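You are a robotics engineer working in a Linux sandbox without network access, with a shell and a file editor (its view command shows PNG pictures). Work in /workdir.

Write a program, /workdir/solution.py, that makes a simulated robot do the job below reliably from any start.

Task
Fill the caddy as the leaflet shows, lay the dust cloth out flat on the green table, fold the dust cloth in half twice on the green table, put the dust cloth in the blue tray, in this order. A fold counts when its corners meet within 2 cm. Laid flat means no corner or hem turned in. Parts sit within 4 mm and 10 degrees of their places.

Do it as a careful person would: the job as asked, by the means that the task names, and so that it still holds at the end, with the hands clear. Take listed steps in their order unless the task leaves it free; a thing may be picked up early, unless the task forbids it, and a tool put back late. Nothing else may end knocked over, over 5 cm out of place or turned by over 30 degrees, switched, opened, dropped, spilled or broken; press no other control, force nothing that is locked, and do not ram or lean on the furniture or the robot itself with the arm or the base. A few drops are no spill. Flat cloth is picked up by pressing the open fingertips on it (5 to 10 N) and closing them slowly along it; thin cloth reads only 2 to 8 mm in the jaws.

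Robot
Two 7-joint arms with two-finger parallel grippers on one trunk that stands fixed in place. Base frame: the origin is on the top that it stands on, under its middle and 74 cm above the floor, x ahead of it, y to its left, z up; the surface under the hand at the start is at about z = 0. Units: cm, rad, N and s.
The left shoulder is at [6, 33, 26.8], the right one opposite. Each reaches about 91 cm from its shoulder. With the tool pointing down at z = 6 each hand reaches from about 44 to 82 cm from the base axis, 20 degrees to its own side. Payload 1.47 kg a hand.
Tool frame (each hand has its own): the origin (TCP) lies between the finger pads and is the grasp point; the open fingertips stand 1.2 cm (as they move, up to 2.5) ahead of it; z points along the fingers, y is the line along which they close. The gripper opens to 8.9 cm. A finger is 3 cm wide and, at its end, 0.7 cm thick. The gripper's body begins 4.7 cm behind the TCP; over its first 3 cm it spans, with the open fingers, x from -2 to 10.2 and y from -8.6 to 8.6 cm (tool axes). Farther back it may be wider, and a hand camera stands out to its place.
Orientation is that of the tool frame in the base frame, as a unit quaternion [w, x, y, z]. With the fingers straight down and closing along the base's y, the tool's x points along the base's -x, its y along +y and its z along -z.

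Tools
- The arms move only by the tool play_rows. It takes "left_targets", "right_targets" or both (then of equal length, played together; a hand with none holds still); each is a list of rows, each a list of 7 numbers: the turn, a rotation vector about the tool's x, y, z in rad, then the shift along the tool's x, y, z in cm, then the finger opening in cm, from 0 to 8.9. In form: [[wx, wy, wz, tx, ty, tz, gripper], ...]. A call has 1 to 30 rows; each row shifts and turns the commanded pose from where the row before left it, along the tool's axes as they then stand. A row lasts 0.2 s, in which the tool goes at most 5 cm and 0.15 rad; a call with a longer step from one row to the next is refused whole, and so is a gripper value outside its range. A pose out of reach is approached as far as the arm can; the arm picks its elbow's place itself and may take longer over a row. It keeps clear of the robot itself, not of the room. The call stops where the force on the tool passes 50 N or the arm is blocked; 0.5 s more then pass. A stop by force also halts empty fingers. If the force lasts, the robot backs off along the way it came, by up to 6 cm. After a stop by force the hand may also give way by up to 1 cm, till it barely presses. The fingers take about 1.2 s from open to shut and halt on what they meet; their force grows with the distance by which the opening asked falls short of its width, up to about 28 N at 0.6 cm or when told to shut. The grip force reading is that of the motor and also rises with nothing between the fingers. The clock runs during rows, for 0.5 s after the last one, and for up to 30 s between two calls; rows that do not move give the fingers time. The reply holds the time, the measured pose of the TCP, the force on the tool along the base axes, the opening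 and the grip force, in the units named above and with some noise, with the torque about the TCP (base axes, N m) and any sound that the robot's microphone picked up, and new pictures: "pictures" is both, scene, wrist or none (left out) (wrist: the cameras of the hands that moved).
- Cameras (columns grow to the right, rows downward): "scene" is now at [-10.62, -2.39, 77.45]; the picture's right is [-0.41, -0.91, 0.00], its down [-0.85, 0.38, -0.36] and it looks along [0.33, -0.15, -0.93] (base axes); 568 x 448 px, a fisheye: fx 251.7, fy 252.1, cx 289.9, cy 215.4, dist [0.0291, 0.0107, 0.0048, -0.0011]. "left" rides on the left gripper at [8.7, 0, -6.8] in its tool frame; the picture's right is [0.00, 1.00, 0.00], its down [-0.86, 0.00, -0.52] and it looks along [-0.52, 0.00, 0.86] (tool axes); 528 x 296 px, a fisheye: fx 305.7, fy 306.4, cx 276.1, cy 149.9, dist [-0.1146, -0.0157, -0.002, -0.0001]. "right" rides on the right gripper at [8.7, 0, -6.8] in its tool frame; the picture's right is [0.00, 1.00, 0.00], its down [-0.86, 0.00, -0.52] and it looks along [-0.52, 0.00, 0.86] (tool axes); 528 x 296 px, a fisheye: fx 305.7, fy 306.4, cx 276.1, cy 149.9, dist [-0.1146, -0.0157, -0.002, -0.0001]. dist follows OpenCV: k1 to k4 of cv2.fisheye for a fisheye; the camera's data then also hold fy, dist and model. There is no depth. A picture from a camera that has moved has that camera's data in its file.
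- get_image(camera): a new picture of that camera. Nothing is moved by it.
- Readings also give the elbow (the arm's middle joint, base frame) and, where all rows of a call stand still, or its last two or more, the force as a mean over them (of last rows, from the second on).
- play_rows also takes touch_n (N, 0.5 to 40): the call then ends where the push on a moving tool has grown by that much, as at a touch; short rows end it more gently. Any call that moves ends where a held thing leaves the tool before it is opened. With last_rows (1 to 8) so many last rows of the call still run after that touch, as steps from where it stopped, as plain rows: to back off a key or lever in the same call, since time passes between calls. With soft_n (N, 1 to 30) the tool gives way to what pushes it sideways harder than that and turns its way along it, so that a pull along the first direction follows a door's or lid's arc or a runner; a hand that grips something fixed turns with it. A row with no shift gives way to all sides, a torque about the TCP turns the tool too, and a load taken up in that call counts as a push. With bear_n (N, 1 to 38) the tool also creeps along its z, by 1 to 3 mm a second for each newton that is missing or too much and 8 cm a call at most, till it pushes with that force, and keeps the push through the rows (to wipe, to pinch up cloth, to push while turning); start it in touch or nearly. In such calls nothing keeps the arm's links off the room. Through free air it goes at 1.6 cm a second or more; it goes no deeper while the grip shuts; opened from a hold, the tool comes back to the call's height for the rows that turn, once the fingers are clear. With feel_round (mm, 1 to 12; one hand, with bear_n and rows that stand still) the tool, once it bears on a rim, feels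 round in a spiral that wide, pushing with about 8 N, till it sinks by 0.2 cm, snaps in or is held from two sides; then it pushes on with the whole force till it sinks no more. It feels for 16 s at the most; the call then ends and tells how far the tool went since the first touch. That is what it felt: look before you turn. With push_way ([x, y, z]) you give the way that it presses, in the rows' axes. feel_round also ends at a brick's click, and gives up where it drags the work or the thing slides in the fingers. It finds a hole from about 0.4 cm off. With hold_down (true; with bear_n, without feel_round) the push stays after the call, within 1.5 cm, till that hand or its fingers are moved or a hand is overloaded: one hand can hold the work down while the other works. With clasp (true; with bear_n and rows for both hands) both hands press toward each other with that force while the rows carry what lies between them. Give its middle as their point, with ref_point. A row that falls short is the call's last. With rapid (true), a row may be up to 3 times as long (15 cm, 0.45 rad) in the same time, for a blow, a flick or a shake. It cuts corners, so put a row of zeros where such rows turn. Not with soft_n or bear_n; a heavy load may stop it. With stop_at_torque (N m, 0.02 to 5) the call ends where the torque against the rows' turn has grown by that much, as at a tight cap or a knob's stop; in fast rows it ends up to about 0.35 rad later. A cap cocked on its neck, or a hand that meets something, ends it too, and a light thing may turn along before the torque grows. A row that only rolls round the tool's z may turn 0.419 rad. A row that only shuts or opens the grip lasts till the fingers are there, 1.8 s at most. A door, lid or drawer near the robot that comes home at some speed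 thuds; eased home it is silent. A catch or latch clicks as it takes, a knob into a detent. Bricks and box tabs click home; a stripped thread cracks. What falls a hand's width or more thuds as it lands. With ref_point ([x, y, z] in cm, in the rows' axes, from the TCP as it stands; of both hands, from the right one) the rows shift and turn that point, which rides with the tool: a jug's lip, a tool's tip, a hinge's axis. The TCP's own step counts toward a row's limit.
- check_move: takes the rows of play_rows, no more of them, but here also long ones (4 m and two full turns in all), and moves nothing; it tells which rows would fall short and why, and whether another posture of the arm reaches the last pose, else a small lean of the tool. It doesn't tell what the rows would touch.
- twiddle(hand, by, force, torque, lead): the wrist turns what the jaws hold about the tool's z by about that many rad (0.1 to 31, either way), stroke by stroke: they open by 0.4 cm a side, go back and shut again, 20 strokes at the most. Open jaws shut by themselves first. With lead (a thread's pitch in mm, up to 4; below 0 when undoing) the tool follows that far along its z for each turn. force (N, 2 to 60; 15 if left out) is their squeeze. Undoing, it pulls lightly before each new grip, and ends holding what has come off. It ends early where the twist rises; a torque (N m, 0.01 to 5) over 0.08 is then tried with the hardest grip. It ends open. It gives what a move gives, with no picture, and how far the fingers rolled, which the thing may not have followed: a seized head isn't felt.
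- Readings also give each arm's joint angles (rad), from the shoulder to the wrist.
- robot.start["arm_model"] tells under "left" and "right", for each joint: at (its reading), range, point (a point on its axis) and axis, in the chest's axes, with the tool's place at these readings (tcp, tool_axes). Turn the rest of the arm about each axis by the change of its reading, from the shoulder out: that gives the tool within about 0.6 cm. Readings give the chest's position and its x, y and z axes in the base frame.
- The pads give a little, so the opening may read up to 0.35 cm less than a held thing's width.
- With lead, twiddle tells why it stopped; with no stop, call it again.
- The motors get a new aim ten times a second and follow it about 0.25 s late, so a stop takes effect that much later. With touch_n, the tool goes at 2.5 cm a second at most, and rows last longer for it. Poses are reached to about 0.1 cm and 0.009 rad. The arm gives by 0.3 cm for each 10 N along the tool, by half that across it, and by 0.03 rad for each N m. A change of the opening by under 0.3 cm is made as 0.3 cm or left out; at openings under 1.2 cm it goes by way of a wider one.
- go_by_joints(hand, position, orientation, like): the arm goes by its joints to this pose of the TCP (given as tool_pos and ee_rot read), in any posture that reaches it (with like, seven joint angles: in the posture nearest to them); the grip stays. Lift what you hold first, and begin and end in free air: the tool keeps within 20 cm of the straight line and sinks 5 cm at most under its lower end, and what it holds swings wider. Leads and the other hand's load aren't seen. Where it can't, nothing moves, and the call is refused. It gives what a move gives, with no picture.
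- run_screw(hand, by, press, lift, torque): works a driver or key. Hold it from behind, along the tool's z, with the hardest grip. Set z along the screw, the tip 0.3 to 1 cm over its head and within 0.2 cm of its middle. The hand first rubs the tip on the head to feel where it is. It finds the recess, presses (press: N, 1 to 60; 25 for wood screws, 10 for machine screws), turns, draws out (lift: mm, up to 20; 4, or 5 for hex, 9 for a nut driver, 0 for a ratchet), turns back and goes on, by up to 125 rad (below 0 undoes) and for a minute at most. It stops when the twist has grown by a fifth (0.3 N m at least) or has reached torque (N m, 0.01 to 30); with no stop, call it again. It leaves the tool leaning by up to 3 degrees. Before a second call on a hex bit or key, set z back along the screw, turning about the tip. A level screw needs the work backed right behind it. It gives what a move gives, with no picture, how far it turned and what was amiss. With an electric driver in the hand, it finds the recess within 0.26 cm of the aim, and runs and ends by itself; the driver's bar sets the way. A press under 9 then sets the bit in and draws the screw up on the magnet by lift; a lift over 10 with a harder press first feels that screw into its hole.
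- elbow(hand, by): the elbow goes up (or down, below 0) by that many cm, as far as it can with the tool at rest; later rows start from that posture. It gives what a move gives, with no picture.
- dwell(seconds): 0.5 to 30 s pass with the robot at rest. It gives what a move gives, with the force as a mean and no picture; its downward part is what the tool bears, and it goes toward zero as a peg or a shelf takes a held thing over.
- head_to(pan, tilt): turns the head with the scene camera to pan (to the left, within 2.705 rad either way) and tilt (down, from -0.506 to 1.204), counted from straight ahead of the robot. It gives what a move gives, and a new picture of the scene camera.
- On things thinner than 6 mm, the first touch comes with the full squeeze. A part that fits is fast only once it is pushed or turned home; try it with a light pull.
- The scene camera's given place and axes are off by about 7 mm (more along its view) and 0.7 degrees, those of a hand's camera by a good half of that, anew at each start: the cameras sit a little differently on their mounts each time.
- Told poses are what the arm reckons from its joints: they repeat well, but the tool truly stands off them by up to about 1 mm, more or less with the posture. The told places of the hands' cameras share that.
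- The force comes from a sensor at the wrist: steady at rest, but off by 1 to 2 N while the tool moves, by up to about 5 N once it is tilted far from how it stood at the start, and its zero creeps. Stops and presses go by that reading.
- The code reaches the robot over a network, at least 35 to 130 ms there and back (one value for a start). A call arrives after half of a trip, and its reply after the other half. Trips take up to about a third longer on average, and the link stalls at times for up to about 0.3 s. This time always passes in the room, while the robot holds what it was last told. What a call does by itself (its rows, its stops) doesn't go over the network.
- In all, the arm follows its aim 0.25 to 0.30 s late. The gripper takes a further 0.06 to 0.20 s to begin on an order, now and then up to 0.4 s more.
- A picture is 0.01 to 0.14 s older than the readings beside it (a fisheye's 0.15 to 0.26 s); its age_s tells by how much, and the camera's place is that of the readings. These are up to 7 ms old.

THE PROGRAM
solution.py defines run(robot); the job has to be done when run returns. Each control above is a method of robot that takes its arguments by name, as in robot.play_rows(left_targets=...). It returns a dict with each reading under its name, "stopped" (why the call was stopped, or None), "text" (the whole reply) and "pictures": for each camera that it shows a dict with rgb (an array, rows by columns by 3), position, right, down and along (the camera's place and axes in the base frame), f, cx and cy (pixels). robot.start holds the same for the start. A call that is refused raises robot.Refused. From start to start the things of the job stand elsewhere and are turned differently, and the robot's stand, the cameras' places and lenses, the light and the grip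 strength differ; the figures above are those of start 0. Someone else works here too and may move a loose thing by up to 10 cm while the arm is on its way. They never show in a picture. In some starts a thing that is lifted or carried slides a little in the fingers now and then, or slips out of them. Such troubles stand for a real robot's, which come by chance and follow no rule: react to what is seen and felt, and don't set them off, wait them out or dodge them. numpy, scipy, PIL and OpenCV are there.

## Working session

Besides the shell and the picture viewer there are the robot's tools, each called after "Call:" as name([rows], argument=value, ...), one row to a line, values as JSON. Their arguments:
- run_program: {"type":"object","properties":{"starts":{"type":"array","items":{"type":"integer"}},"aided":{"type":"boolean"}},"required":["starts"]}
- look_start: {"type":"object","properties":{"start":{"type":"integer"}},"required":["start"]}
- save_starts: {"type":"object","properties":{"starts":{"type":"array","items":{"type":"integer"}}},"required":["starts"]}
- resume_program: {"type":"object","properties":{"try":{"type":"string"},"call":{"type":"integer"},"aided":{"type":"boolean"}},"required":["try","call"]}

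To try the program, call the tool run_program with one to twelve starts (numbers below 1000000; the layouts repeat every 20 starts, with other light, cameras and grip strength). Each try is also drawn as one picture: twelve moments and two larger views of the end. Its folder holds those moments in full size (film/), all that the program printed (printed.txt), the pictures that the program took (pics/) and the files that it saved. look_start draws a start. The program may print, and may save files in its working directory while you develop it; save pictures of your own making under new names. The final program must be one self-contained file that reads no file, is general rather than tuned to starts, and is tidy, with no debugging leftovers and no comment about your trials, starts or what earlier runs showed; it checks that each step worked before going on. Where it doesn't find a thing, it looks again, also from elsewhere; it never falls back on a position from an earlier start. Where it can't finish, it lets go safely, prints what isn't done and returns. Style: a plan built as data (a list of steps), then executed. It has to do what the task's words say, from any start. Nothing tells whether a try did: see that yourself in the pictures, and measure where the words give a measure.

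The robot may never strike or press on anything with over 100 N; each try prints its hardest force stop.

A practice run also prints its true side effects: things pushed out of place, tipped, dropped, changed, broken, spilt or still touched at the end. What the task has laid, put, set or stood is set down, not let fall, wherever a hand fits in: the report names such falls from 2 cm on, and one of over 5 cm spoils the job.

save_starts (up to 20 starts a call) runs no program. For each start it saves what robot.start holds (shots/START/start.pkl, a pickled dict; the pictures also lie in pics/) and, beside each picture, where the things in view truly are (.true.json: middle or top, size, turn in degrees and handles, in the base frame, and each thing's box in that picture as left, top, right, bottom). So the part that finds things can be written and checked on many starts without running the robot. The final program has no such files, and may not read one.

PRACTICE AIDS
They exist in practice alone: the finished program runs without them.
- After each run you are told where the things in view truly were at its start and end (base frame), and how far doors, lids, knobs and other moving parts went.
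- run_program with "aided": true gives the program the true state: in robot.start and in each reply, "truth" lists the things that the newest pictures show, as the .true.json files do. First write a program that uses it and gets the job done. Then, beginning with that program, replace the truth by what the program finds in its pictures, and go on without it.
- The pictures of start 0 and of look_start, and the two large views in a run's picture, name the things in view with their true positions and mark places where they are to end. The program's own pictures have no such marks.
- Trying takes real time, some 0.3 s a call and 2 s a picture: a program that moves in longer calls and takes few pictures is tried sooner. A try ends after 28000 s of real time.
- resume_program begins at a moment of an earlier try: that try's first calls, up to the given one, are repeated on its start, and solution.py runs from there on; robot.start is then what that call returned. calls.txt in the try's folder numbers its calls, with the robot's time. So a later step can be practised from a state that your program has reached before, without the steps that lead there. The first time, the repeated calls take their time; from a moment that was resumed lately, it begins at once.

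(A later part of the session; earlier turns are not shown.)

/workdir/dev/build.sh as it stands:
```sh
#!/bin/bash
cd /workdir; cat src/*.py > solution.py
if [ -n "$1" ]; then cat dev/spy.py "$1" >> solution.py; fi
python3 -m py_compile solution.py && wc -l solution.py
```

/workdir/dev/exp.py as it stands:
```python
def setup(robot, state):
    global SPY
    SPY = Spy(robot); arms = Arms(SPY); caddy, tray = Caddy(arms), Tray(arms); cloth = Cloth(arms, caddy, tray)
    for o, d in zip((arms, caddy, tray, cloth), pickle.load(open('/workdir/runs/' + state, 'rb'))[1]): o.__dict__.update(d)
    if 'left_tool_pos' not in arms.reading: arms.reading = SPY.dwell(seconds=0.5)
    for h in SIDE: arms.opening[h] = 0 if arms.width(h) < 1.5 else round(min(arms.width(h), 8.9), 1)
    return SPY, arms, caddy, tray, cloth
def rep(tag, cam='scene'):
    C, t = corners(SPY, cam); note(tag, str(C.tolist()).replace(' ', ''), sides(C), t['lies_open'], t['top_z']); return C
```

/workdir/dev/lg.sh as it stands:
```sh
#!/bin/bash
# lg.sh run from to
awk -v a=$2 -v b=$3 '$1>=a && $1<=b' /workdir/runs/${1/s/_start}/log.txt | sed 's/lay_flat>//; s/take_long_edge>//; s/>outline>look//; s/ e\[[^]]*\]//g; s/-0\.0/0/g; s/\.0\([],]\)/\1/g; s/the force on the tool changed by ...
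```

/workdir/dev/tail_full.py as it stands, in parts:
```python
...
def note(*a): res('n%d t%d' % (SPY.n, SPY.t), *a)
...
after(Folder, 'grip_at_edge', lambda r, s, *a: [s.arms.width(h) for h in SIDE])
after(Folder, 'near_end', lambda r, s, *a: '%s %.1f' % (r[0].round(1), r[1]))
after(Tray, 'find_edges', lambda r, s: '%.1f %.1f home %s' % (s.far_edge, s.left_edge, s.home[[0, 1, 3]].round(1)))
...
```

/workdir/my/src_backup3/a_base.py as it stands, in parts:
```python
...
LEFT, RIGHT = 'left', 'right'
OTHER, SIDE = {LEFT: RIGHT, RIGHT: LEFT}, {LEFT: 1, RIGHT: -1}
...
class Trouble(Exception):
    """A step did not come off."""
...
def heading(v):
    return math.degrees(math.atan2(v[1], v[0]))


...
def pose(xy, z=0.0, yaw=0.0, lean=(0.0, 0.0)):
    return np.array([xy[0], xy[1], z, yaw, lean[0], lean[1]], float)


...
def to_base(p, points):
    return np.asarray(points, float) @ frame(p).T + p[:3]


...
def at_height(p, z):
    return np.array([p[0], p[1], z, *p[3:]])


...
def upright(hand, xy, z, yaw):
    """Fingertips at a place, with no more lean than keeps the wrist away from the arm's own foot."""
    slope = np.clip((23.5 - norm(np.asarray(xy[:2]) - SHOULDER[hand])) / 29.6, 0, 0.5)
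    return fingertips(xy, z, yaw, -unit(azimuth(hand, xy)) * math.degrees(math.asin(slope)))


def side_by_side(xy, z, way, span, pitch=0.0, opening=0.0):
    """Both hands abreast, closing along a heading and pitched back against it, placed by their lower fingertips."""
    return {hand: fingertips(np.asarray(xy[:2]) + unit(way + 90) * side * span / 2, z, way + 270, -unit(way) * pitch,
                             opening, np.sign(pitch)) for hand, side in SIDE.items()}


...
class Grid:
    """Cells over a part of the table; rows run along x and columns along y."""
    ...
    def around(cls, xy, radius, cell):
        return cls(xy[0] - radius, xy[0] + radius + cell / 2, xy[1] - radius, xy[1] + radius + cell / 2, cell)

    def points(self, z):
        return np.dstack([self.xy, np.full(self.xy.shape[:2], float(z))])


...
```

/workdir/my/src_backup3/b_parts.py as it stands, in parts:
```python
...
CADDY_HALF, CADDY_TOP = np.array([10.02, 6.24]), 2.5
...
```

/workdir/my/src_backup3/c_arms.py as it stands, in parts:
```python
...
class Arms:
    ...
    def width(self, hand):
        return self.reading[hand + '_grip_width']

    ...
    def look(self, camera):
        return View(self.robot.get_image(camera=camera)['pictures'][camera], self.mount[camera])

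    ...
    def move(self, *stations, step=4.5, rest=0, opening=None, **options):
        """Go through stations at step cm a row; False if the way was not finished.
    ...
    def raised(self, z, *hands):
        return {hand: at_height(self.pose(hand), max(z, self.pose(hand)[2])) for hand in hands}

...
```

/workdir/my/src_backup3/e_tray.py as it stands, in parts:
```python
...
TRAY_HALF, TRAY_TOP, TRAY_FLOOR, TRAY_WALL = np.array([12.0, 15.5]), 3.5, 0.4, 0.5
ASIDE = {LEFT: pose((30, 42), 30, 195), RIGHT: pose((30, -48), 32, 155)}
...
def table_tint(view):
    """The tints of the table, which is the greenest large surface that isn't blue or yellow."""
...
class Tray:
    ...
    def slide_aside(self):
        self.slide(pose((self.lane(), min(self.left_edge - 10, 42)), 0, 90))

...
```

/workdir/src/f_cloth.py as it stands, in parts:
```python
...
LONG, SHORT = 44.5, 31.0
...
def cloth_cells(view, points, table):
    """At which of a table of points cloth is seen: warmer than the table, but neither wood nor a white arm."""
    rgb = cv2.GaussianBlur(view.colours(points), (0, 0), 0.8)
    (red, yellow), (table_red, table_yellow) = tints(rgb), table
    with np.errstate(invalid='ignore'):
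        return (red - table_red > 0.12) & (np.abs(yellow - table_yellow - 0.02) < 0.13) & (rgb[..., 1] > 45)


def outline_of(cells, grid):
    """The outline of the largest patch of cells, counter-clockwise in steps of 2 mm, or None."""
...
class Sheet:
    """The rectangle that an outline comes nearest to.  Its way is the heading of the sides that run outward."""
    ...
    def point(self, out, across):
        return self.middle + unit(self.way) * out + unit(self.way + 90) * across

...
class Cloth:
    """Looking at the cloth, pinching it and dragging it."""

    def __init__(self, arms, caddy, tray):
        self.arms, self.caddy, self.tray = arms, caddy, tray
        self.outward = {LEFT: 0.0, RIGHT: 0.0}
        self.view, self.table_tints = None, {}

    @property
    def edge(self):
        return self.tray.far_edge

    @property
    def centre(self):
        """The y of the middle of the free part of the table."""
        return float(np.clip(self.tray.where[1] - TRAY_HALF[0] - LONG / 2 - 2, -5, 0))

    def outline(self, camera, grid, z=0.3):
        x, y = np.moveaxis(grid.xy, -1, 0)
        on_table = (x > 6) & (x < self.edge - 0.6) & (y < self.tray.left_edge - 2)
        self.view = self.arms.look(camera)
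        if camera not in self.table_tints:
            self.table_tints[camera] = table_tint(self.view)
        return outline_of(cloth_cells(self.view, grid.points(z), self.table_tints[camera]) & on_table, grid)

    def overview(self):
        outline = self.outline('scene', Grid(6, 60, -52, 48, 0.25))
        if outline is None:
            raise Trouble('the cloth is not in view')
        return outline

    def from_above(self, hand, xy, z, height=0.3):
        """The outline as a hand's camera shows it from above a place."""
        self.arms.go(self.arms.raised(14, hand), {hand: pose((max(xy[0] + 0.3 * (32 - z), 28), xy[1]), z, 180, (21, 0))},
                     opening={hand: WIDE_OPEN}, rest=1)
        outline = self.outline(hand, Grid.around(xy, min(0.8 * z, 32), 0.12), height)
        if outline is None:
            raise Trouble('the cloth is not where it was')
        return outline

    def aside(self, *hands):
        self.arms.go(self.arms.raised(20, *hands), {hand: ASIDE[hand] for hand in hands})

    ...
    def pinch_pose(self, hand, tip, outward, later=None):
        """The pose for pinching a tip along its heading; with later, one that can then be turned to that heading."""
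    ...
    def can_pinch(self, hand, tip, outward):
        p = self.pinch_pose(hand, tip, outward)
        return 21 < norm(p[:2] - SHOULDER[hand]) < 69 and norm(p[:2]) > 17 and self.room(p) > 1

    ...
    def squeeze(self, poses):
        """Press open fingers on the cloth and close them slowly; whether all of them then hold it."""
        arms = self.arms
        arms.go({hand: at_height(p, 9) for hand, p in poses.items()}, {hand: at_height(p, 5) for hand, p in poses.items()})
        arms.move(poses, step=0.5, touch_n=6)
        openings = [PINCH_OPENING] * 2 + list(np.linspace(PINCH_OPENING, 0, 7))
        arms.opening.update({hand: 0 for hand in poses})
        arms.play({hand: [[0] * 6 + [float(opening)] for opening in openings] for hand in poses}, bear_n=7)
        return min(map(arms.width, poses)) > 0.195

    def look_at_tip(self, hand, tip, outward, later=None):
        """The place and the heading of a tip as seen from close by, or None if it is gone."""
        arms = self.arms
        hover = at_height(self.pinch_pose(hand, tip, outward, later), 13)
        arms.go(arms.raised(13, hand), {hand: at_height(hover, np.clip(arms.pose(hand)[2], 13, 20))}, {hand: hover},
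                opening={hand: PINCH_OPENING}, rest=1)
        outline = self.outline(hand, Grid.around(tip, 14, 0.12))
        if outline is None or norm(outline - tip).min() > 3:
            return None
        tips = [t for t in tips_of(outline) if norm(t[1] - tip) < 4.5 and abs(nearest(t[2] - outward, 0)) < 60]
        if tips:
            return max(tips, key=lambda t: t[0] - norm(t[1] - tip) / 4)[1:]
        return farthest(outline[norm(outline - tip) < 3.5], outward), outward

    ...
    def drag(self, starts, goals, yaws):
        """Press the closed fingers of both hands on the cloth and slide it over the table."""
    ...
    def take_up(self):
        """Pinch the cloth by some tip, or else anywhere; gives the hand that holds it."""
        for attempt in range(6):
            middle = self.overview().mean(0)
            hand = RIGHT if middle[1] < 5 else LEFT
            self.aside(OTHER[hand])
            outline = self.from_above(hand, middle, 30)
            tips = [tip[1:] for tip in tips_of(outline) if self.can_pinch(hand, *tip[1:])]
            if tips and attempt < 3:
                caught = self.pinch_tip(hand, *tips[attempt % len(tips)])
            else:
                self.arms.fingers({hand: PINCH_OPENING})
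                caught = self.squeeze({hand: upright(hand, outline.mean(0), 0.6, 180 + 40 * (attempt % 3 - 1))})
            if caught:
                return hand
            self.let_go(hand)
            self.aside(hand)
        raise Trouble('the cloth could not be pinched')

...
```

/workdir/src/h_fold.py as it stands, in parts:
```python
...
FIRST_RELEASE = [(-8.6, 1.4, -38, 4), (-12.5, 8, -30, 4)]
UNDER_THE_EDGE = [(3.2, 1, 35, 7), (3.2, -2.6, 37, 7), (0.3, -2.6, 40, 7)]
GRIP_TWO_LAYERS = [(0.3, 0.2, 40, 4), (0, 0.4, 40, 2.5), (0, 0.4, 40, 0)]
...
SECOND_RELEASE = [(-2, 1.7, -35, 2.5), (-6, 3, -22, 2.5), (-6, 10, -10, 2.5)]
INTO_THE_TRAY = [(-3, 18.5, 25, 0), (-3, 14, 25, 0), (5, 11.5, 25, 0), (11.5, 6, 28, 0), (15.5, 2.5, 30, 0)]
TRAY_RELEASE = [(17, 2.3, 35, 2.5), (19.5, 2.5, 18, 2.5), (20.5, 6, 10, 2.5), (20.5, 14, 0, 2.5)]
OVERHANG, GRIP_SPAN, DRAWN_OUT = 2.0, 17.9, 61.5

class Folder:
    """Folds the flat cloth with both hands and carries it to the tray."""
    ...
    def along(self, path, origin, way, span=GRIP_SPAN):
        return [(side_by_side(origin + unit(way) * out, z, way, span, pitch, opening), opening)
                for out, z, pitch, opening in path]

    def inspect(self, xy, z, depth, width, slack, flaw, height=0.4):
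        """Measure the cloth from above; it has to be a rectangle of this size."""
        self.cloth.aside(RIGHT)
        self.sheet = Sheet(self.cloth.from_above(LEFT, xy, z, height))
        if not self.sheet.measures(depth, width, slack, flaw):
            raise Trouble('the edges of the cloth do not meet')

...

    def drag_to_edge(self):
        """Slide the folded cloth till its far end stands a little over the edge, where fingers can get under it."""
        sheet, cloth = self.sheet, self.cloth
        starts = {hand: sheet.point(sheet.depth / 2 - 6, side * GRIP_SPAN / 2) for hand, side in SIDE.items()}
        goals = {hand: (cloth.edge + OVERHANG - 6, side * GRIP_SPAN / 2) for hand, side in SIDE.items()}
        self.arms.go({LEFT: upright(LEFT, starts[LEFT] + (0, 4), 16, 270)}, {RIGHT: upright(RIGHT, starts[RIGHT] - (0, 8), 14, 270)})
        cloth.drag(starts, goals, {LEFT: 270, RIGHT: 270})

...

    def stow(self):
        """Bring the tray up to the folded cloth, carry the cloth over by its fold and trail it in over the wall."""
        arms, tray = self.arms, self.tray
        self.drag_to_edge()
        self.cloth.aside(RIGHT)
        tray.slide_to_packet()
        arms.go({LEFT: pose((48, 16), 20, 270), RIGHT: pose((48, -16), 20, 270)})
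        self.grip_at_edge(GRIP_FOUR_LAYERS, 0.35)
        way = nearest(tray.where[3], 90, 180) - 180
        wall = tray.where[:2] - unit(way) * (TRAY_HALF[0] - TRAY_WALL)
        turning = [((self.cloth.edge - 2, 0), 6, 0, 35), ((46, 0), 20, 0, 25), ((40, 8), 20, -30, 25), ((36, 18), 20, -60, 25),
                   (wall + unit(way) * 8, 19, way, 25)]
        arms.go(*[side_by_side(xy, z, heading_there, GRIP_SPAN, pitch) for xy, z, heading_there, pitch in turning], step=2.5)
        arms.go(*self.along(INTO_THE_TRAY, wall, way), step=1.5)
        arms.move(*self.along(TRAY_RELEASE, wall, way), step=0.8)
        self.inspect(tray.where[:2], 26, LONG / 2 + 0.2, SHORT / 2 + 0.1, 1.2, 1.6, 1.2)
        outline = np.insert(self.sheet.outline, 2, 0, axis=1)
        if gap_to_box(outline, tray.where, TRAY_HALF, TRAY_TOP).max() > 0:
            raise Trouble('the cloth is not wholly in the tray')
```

View /workdir/my/a.png

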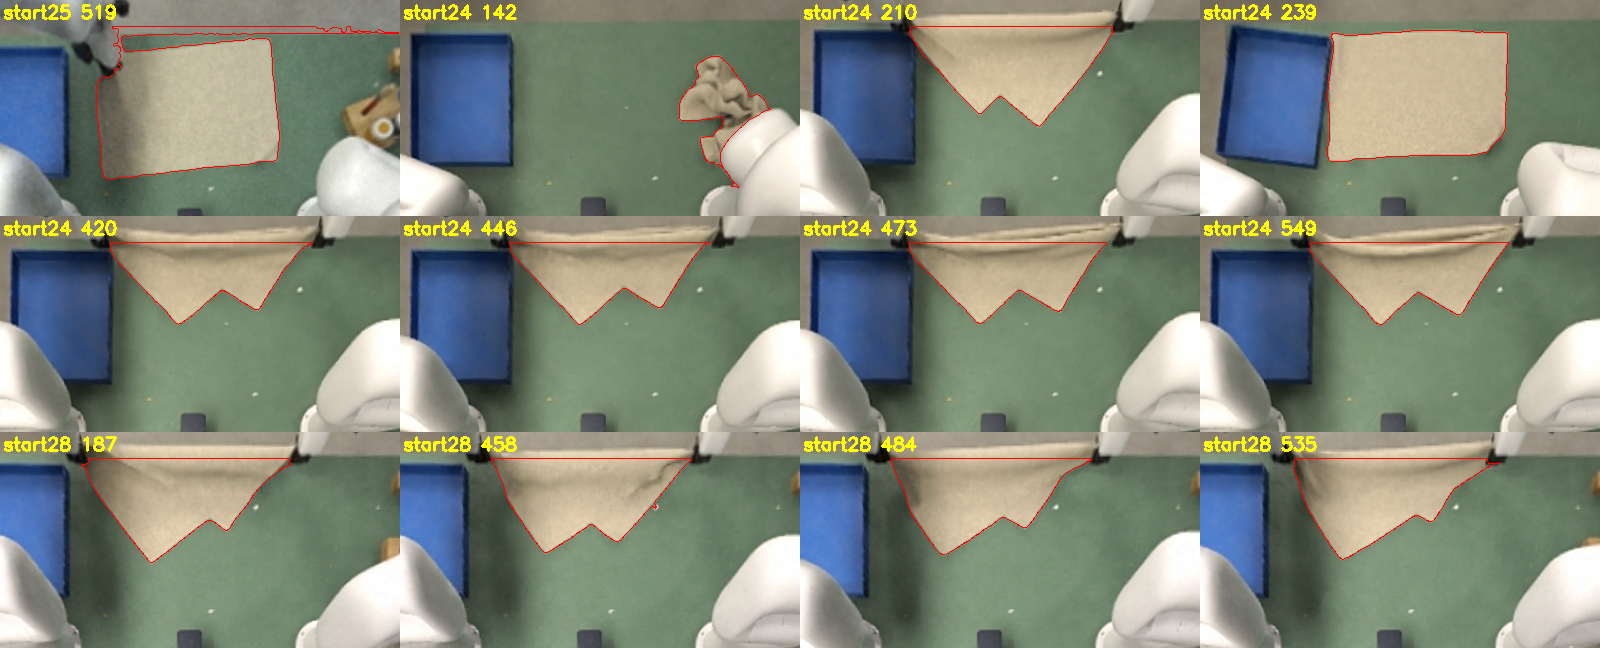

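```bash
cd /workdir
cat > dev/edit.py <<'EOF'
def sub(path, old, new):
    path = '/workdir/' + path; s = open(path).read(); assert s.count(old) == 1, (path, old, s.count(old)); open(path, 'w').write(s.replace(old, new))
def between(path, a, b, new):
    path = '/workdir/' + path; s = open(path).read(); i = s.index(a); j = s.index(b, i + 1) if b else len(s); open(path, 'w').write(s[:i] + new + s[j:])
A, B, C, D, E, F, G, H, I = ['src/%s.py' % n for n in 'a_base b_parts c_arms d_caddy e_tray f_cloth g_spread h_fold i_plan'.split()]
EOF
python3 - <<'EOF'
exec(open('/workdir/dev/edit.py').read())
between(F, '    @property\n    def centre', '    def from_above', '''    @property
    def centre(self):
        """The y of the middle of the free part of the table, between the tray and the caddy."""
        caddy = to_base(self.caddy.where, [(u, v, 0) for u in CADDY_HALF[0] * np.array([-1, 1]) for v in (-CADDY_HALF[1], CADDY_HALF[1])])
        return float(np.clip((self.tray.where[1] - TRAY_HALF[0] + caddy[:, 1].max() + 5) / 2, -7.5, 2))

    def cells(self, camera, grid, z=0.3, margin=0.6):
        """The cells of the table on which a camera now sees cloth."""
        x, y = np.moveaxis(grid.xy, -1, 0)
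        on_table = (x > 6) & (x < self.edge - margin) & (y < self.tray.left_edge - 2)
        self.view = self.arms.look(camera)
        if camera not in self.table_tints:
            self.table_tints[camera] = table_tint(self.view)
        return cloth_cells(self.view, grid.points(z), self.table_tints[camera]) & on_table

    def overview(self):
        """The outline as the head shows it, without the sliver of floor that it may place on the table's edge."""
        grid = Grid(6, 60, -60, 48, 0.25)
        cells = self.cells('scene', grid, margin=1.5).astype(np.uint8)
        brink = grid.xy[..., 0] > self.edge - 3.5
        cells[brink] = cv2.morphologyEx(cells, cv2.MORPH_OPEN, np.ones((9, 1)), borderValue=0)[brink]
        outline = outline_of(cells, grid)
        if outline is None:
            raise Trouble('the cloth is not in view')
        return outline

''')
sub(F, '''        outline = self.outline(hand, Grid.around(xy, min(0.8 * z, 32), 0.12), height)
''', '''        grid = Grid.around(xy, min(0.8 * z, 32), 0.12)
        outline = outline_of(self.cells(hand, grid, height), grid)
''')
sub(F, '''        outline = self.outline(hand, Grid.around(tip, 14, 0.12))
''', '''        grid = Grid.around(tip, 14, 0.12)
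        outline = outline_of(self.cells(hand, grid), grid)
''')
sub(F, '''        self.arms.go(self.arms.raised(20, *hands), {hand: ASIDE[hand] for hand in hands})''',
'''        raised = {hand: pose(p, p[2], p[3], p[4:] / 2) for hand, p in self.arms.raised(20, *hands).items()}
        self.arms.go(raised, {hand: ASIDE[hand] for hand in hands})''')
sub(F, '''        arms = self.arms
        hover = at_height(self.pinch_pose(hand, tip, outward, later), 13)
''', '''        arms = self.arms
        if not self.can_pinch(hand, tip, outward):
            return None
        hover = at_height(self.pinch_pose(hand, tip, outward, later), 13)
''')
sub(F, "{hand: at_height(p, 9) for hand, p in poses.items()}, {hand: at_height(p, 5) for hand, p in poses.items()})",
       "{hand: at_height(p, 9) for hand, p in poses.items()}, {hand: at_height(p, 6.5) for hand, p in poses.items()})")
sub(F, '''        """Pinch the cloth by some tip, or else anywhere; gives the hand that holds it."""
        for attempt in range(6):''', '''        """Pinch the cloth; gives the hand that holds it.

        A heap is taken by a tip.  Once handled, the cloth may be folded, and only falls open if taken by its middle.
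        """
        for attempt in range(3 * self.handled, 8):''')
sub(F, '''            if caught:
                return hand''', '''            if caught:
                self.handled = True
                return hand''')
sub(F, "        self.view, self.table_tints = None, {}\n", "        self.view, self.table_tints, self.handled = None, {}, False\n")
sub(E, "min(self.left_edge - 10, 42)", "min(self.left_edge - 8, 42)")

between(H, 'UNDER_THE_EDGE', 'INTO_THE_TRAY', '''UNDER_THE_EDGE = [(3.8, 1, 30, 7), (3.8, -2.6, 33, 7), (0.3, -2.6, 40, 7)]
GRIP_TWO_LAYERS = [(0.3, 0.2, 40, 4), (0, 0.4, 40, 2.5), (0, 0.4, 40, 0)]
GRIP_FOUR_LAYERS = [(0.3, 0.4, 40, 4), (-0.3, 0.7, 40, 2.5), (-0.3, 0.7, 40, 0)]
OFF_THE_TABLE = [(3, 4, 25, 0), (5, 18, 8, 0), (6, 31, 0, 0)]
BACK_OVER_THE_EDGE = [(6, 20, 0, 0), (-8, 15, -8, 0), (-27.5, 9.5, -8, 0), (-20, 11.5, 0, 0)]
SECOND_FOLD = [(-8.4, 6.3, 35, 0), (-3.4, 1.6, 35, 0)]
SECOND_RELEASE = [(-1.4, 1.7, 35, 2.5), (2.6, 3, 22, 2.5), (2.6, 10, 10, 2.5)]
''')
sub(H, "OVERHANG, GRIP_SPAN, DRAWN_OUT = 2.0, 17.9, 61.5", "GRIP_SPAN = 17.9")
between(H, '    def drag_to_edge', '    def stow', '''    def drag_to_edge(self, overhang):
        """Slide the folded cloth till its far end stands a little over the edge, where fingers can get under it."""
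        sheet, cloth = self.sheet, self.cloth
        starts = {hand: sheet.point(sheet.depth / 2 - 6, side * GRIP_SPAN / 2) for hand, side in SIDE.items()}
        goals = {hand: (cloth.edge + overhang - 6, side * GRIP_SPAN / 2) for hand, side in SIDE.items()}
        self.arms.go({LEFT: upright(LEFT, starts[LEFT] + (0, 4), 16, 270)}, {RIGHT: upright(RIGHT, starts[RIGHT] - (0, 8), 14, 270)})
        cloth.drag(starts, goals, {LEFT: 270, RIGHT: 270})

    def grip_at_edge(self, path, least):
        arms, brink = self.arms, np.array([self.cloth.edge, 0])
        arms.go(side_by_side(brink + (2, 0), 8, 0, GRIP_SPAN, 30, 7), opening={LEFT: 7, RIGHT: 7})
        arms.move(*self.along(UNDER_THE_EDGE, brink, 0), step=1, touch_n=8)
        arms.move(*self.along(path, brink, 0), step=0.6, rest=2)
        if min(arms.width(LEFT), arms.width(RIGHT)) < least:
            raise Trouble('the fingers did not get all the layers of the cloth')

    def free_end(self):
        """The middle of the far end of the half that lies on the table, and its outward heading."""
        grid = Grid(self.cloth.edge - 11, self.cloth.edge, -18, 18, 0.1)
        outline = outline_of(self.cloth.cells(LEFT, grid) | self.cloth.cells(RIGHT, grid), grid)
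        if outline is None:
            raise Trouble('the free end of the cloth is not in view')
        end = Sheet(outline)
        if abs(end.width - LONG / 2) > 1.5 or outline[:, 0].max() > self.cloth.edge - 1:
            raise Trouble('the free end of the cloth is out of place')
        return end.point(end.depth / 2, 0), end.way

    def fold_again(self):
        """Grip one end by its faces, lay the cloth so that the other is the far one, and bring the first onto it."""
        arms, brink = self.arms, np.array([self.cloth.edge, 0])
        self.drag_to_edge(2.0)
        self.grip_at_edge(GRIP_TWO_LAYERS, 0.22)
        arms.go(*self.along(OFF_THE_TABLE, brink, 0), step=2, rest=3)
        arms.go(*self.along(BACK_OVER_THE_EDGE, brink, 0), step=1.5, rest=1)
        end, way = self.free_end()
        arms.go(*self.along(SECOND_FOLD, end, way), step=1.5)
        arms.move(*self.along(SECOND_RELEASE, end, way), step=0.6)
        self.inspect(end - (SHORT / 4, 0), 24, SHORT / 2 + 0.1, LONG / 2 + 0.2, 1.0, 1.5, 0.8)

''')
sub(H, '''carry the cloth over by its fold and trail it in over the wall."""
        arms, tray = self.arms, self.tray
        self.drag_to_edge()''', '''carry the cloth over by its open end and trail it in."""
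        arms, tray = self.arms, self.tray
        self.drag_to_edge(2.7)''')
sub('dev/tail_full.py', "'near_end'", "'free_end'")
EOF
cat dev/tail_full.py dev/exp.py > my/tail.py; cat >> my/tail.py <<'EOF'
def run(robot):
    robot, arms, caddy, tray, cloth = setup(robot, '053_start25/state_264.pkl')
    f = Folder(cloth)
    try:
        f.inspect((37, -4), 32, SHORT, LONG / 2 + 0.2, 0.9, 1.4)
        go = arms.go
        f.fold_again(); rep('folded')
        f.stow(); rep('stowed')
    except Trouble as e: note('!!', e); rep('end')
EOF
dev/build.sh my/tail.py
```

```text
1734 solution.py
```

Call:
resume_program(try="053_start25", call=264, aided=true)

```text
start 25: the program ran to its end; ended at 650 s after 54 calls; force stops 0; side effects: none; picture: runs/054_start25/film.png
truly, at the start (base frame, cm): touch-up caddy middle [31.4, -50.1, 2.7], turned 111.0 degrees; green paint sample middle [46.1, -45.1, 3.0], turned -11.0 degrees; blue paint sample middle [41.0, -66.9, 3.0], turned 17.0 degrees; yellow paint sample middle [49.2, -62.8, 3.0], turned 113.0 degrees; small tape roll middle [27.9, -74.7, 1.2], turned -68.0 degrees; round sash brush middle [46.0, -53.0, 6.9], turned 90.0 degrees; dust cloth middle [30.7, -23.2, 1.9], its own corners [[40.0, -11.8, 0.5], [27.7, -12.0, 0.1], [23.4, -21.3, 2.8], [28.5, -30.3, 0.2]], 31% lying open; green table top [24.0, -20.0, 0.0], turned 90.0 degrees; blue tray top [32.2, 22.9, 0.4], turned 76.0 degrees; leaflet middle [8.6, -62.7, 13.3], turned 94.0 degrees; blue tray middle [32.2, 22.9, 1.8], turned 76.0 degrees
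truly, at the end (base frame, cm): touch-up caddy middle [31.4, -50.1, 2.7], turned 111.0 degrees; green paint sample middle [31.0, -56.9, 3.6], turned -22.0 degrees; blue paint sample middle [28.7, -51.1, 3.6], turned 7.0 degrees; yellow paint sample middle [26.5, -45.3, 3.6], turned 94.0 degrees; small tape roll middle [36.5, -54.1, 3.8], turned -158.0 degrees; round sash brush middle [32.3, -43.1, 6.9], turned 90.0 degrees; dust cloth middle [32.6, 26.4, 0.8], its own corners [[22.2, 18.5, 0.5], [22.2, 19.0, 1.0], [22.2, 19.0, 0.8], [22.0, 17.9, 0.7]], 26% lying open; green table top [24.0, -20.0, 0.0], turned 90.0 degrees; blue tray top [33.0, 26.7, 0.4], turned 90.0 degrees; blue tray middle [33.0, 26.7, 1.8], turned 90.0 degrees
```

```bash
cd /workdir; d=$(ls -dt runs/*/ | head -1); echo $d; cat $d/res.txt | cut -c1-220; cat $d/printed.txt | tail -5
```

```text
runs/054_start25/
n3 t504 measures True mid [37.2 -4.3] way 0.0 30.9 x 22.0 flaw 0.3 true sides [30.9, 31.5, 0.2, 0.7, 31.0, 31.4] open 0.52 top 0.8
n12 t531 grip_at_edge [0.32, 0.35]
n17 t545 free_end [51.7 -1.1] -1.9
n23 t564 measures True mid [44.1 -0.9] way -1.0 15.3 x 22.0 flaw 0.6 true sides [0.7, 1.0, 0.3, 0.6, 0.6, 1.0] open 0.27 top 1.8
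n24 t564 folded [[51.6,-11.8,0.1],[51.1,-12.0,0.6],[51.1,-11.8,0.4],[52.0,-12.2,0.3]] [0.7 1.  0.3 0.6 0.6 1. ] 0.27 1.8
n49 t631 grip_at_edge [1.76, 0.58]
n53 t649 !! a pose is out of reach
n54 t649 end [[22.2,18.5,0.5],[22.2,19.0,1.0],[22.2,19.0,0.8],[22.0,17.9,0.7]] [0.7 1.1 0.2 0.7 0.6 1.2] 0.26 2.2
```

```bash
cd /workdir; wc -l src/*.py; dev/lg.sh 054s25 40 60
```

```text
  323 src/a_base.py
  135 src/b_parts.py
  119 src/c_arms.py
  273 src/d_caddy.py
  132 src/e_tray.py
  285 src/f_cloth.py
  184 src/g_spread.py
  111 src/h_fold.py
   45 src/i_plan.py
 1607 total
40 stow>slide_to_packet>slide t605 l[33.1,14.8,3.9,180.2,0,0.1] F[-0.6,0.6,-0.2] w0.29 
41 stow>slide_to_packet>slide>fingers t606 l[33.1,14.8,3.9,180.2,0,0.1] F[-0.2,0.1,-0.6] w3.01 
42 stow>slide_to_packet>slide>rise t608 l[33.1,14.8,12,180.2,0.2,0] F[0.2,-0.1,-0.3] w3.01 
43 stow>slide_to_packet>slide>locate>rise t609 l[33.1,14.8,20,180.2,0.2,-0.1] F[-0.2,-0.2,-0.2] w3.01 
44 stow>slide_to_packet>slide>locate t610 l[28,26.4,38,179.8,21.9,0.3] F[0.2,0.2,-0.9] w3.01 
45 stow>slide_to_packet>slide>locate>look PIC left [[56.4,-10.7,-0.8],[56.1,-11,0.3],[56.1,-10.8,0.1],[56.7,-11.2,-0.9]] 0.26 1.8
46 stow t615 l[48,16,20,270.2,0.1,-0.1] F[-0.3,0,-0.5] w3.01 r[47.9,-15.9,20.1,270.2,0.2,0.4] F[0.2,-0.3,0.2] w0.0 
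47 stow>grip_at_edge t616 l[53.8,8.9,11.3,270.1,-30.3,0.1] F[-0.1,0,0.2] w7.01 r[54,-9,11.4,269.7,-30.3,-0.2] F[0.3,0.8,-0.5] w7.04 
48 stow>grip_at_edge t622 l[52.8,8.9,1.2,269.5,-39.8,-0.2] F[-0.2,-0.1,0.5] w7.01 r[52.9,-8.9,1.2,269.9,-39.6,0.1] F[0.4,1,-0.5] w7.04 
49 stow>grip_at_edge t631 l[55.4,9,2.7,270.3,-40.1,0] F[-0.5,-0.3,1.9] w1.76 r[55.4,-8.9,2.9,270.1,-40.4,0.3] F[-0.4,1.5,4.2] w0.58 
50 stow t638 l[42,29.1,21.4,180,-0.1,25.2] F[-0.4,-0.2,-1.2] w1.79 r[23.8,29,20.9,180.5,0.2,24.8] F[0.7,1,1.2] w0.48 
51 stow t644 l[41.9,21.5,4.8,180,0.2,30] F[-0.4,0.1,-1] w1.79 r[23.9,21.4,4.8,179.9,-0.1,29.8] F[0.1,1.3,2.7] w0.48 
52 stow t649 l[42,17.8,16.6,180.5,-0.1,-0.1] F[-0.1,0,-0.7] w2.53 r[24.1,17.7,16.6,180.2,0.1,0.3] F[0.1,-0.2,0.2] w2.53 
53 stow>inspect>aside t650 r[24.1,17.7,17.6,180.2,0,0.2] F[-0.1,-0.1,0.6] w2.53  (row 1: the arm would meet the other arm; short by 2.4 cm and 0.0 rad)
54 rep>corners PIC scene [[22.2,18.5,0.5],[22.2,19,1],[22.2,19,0.8],[22,17.9,0.7]] 0.26 2.2
```

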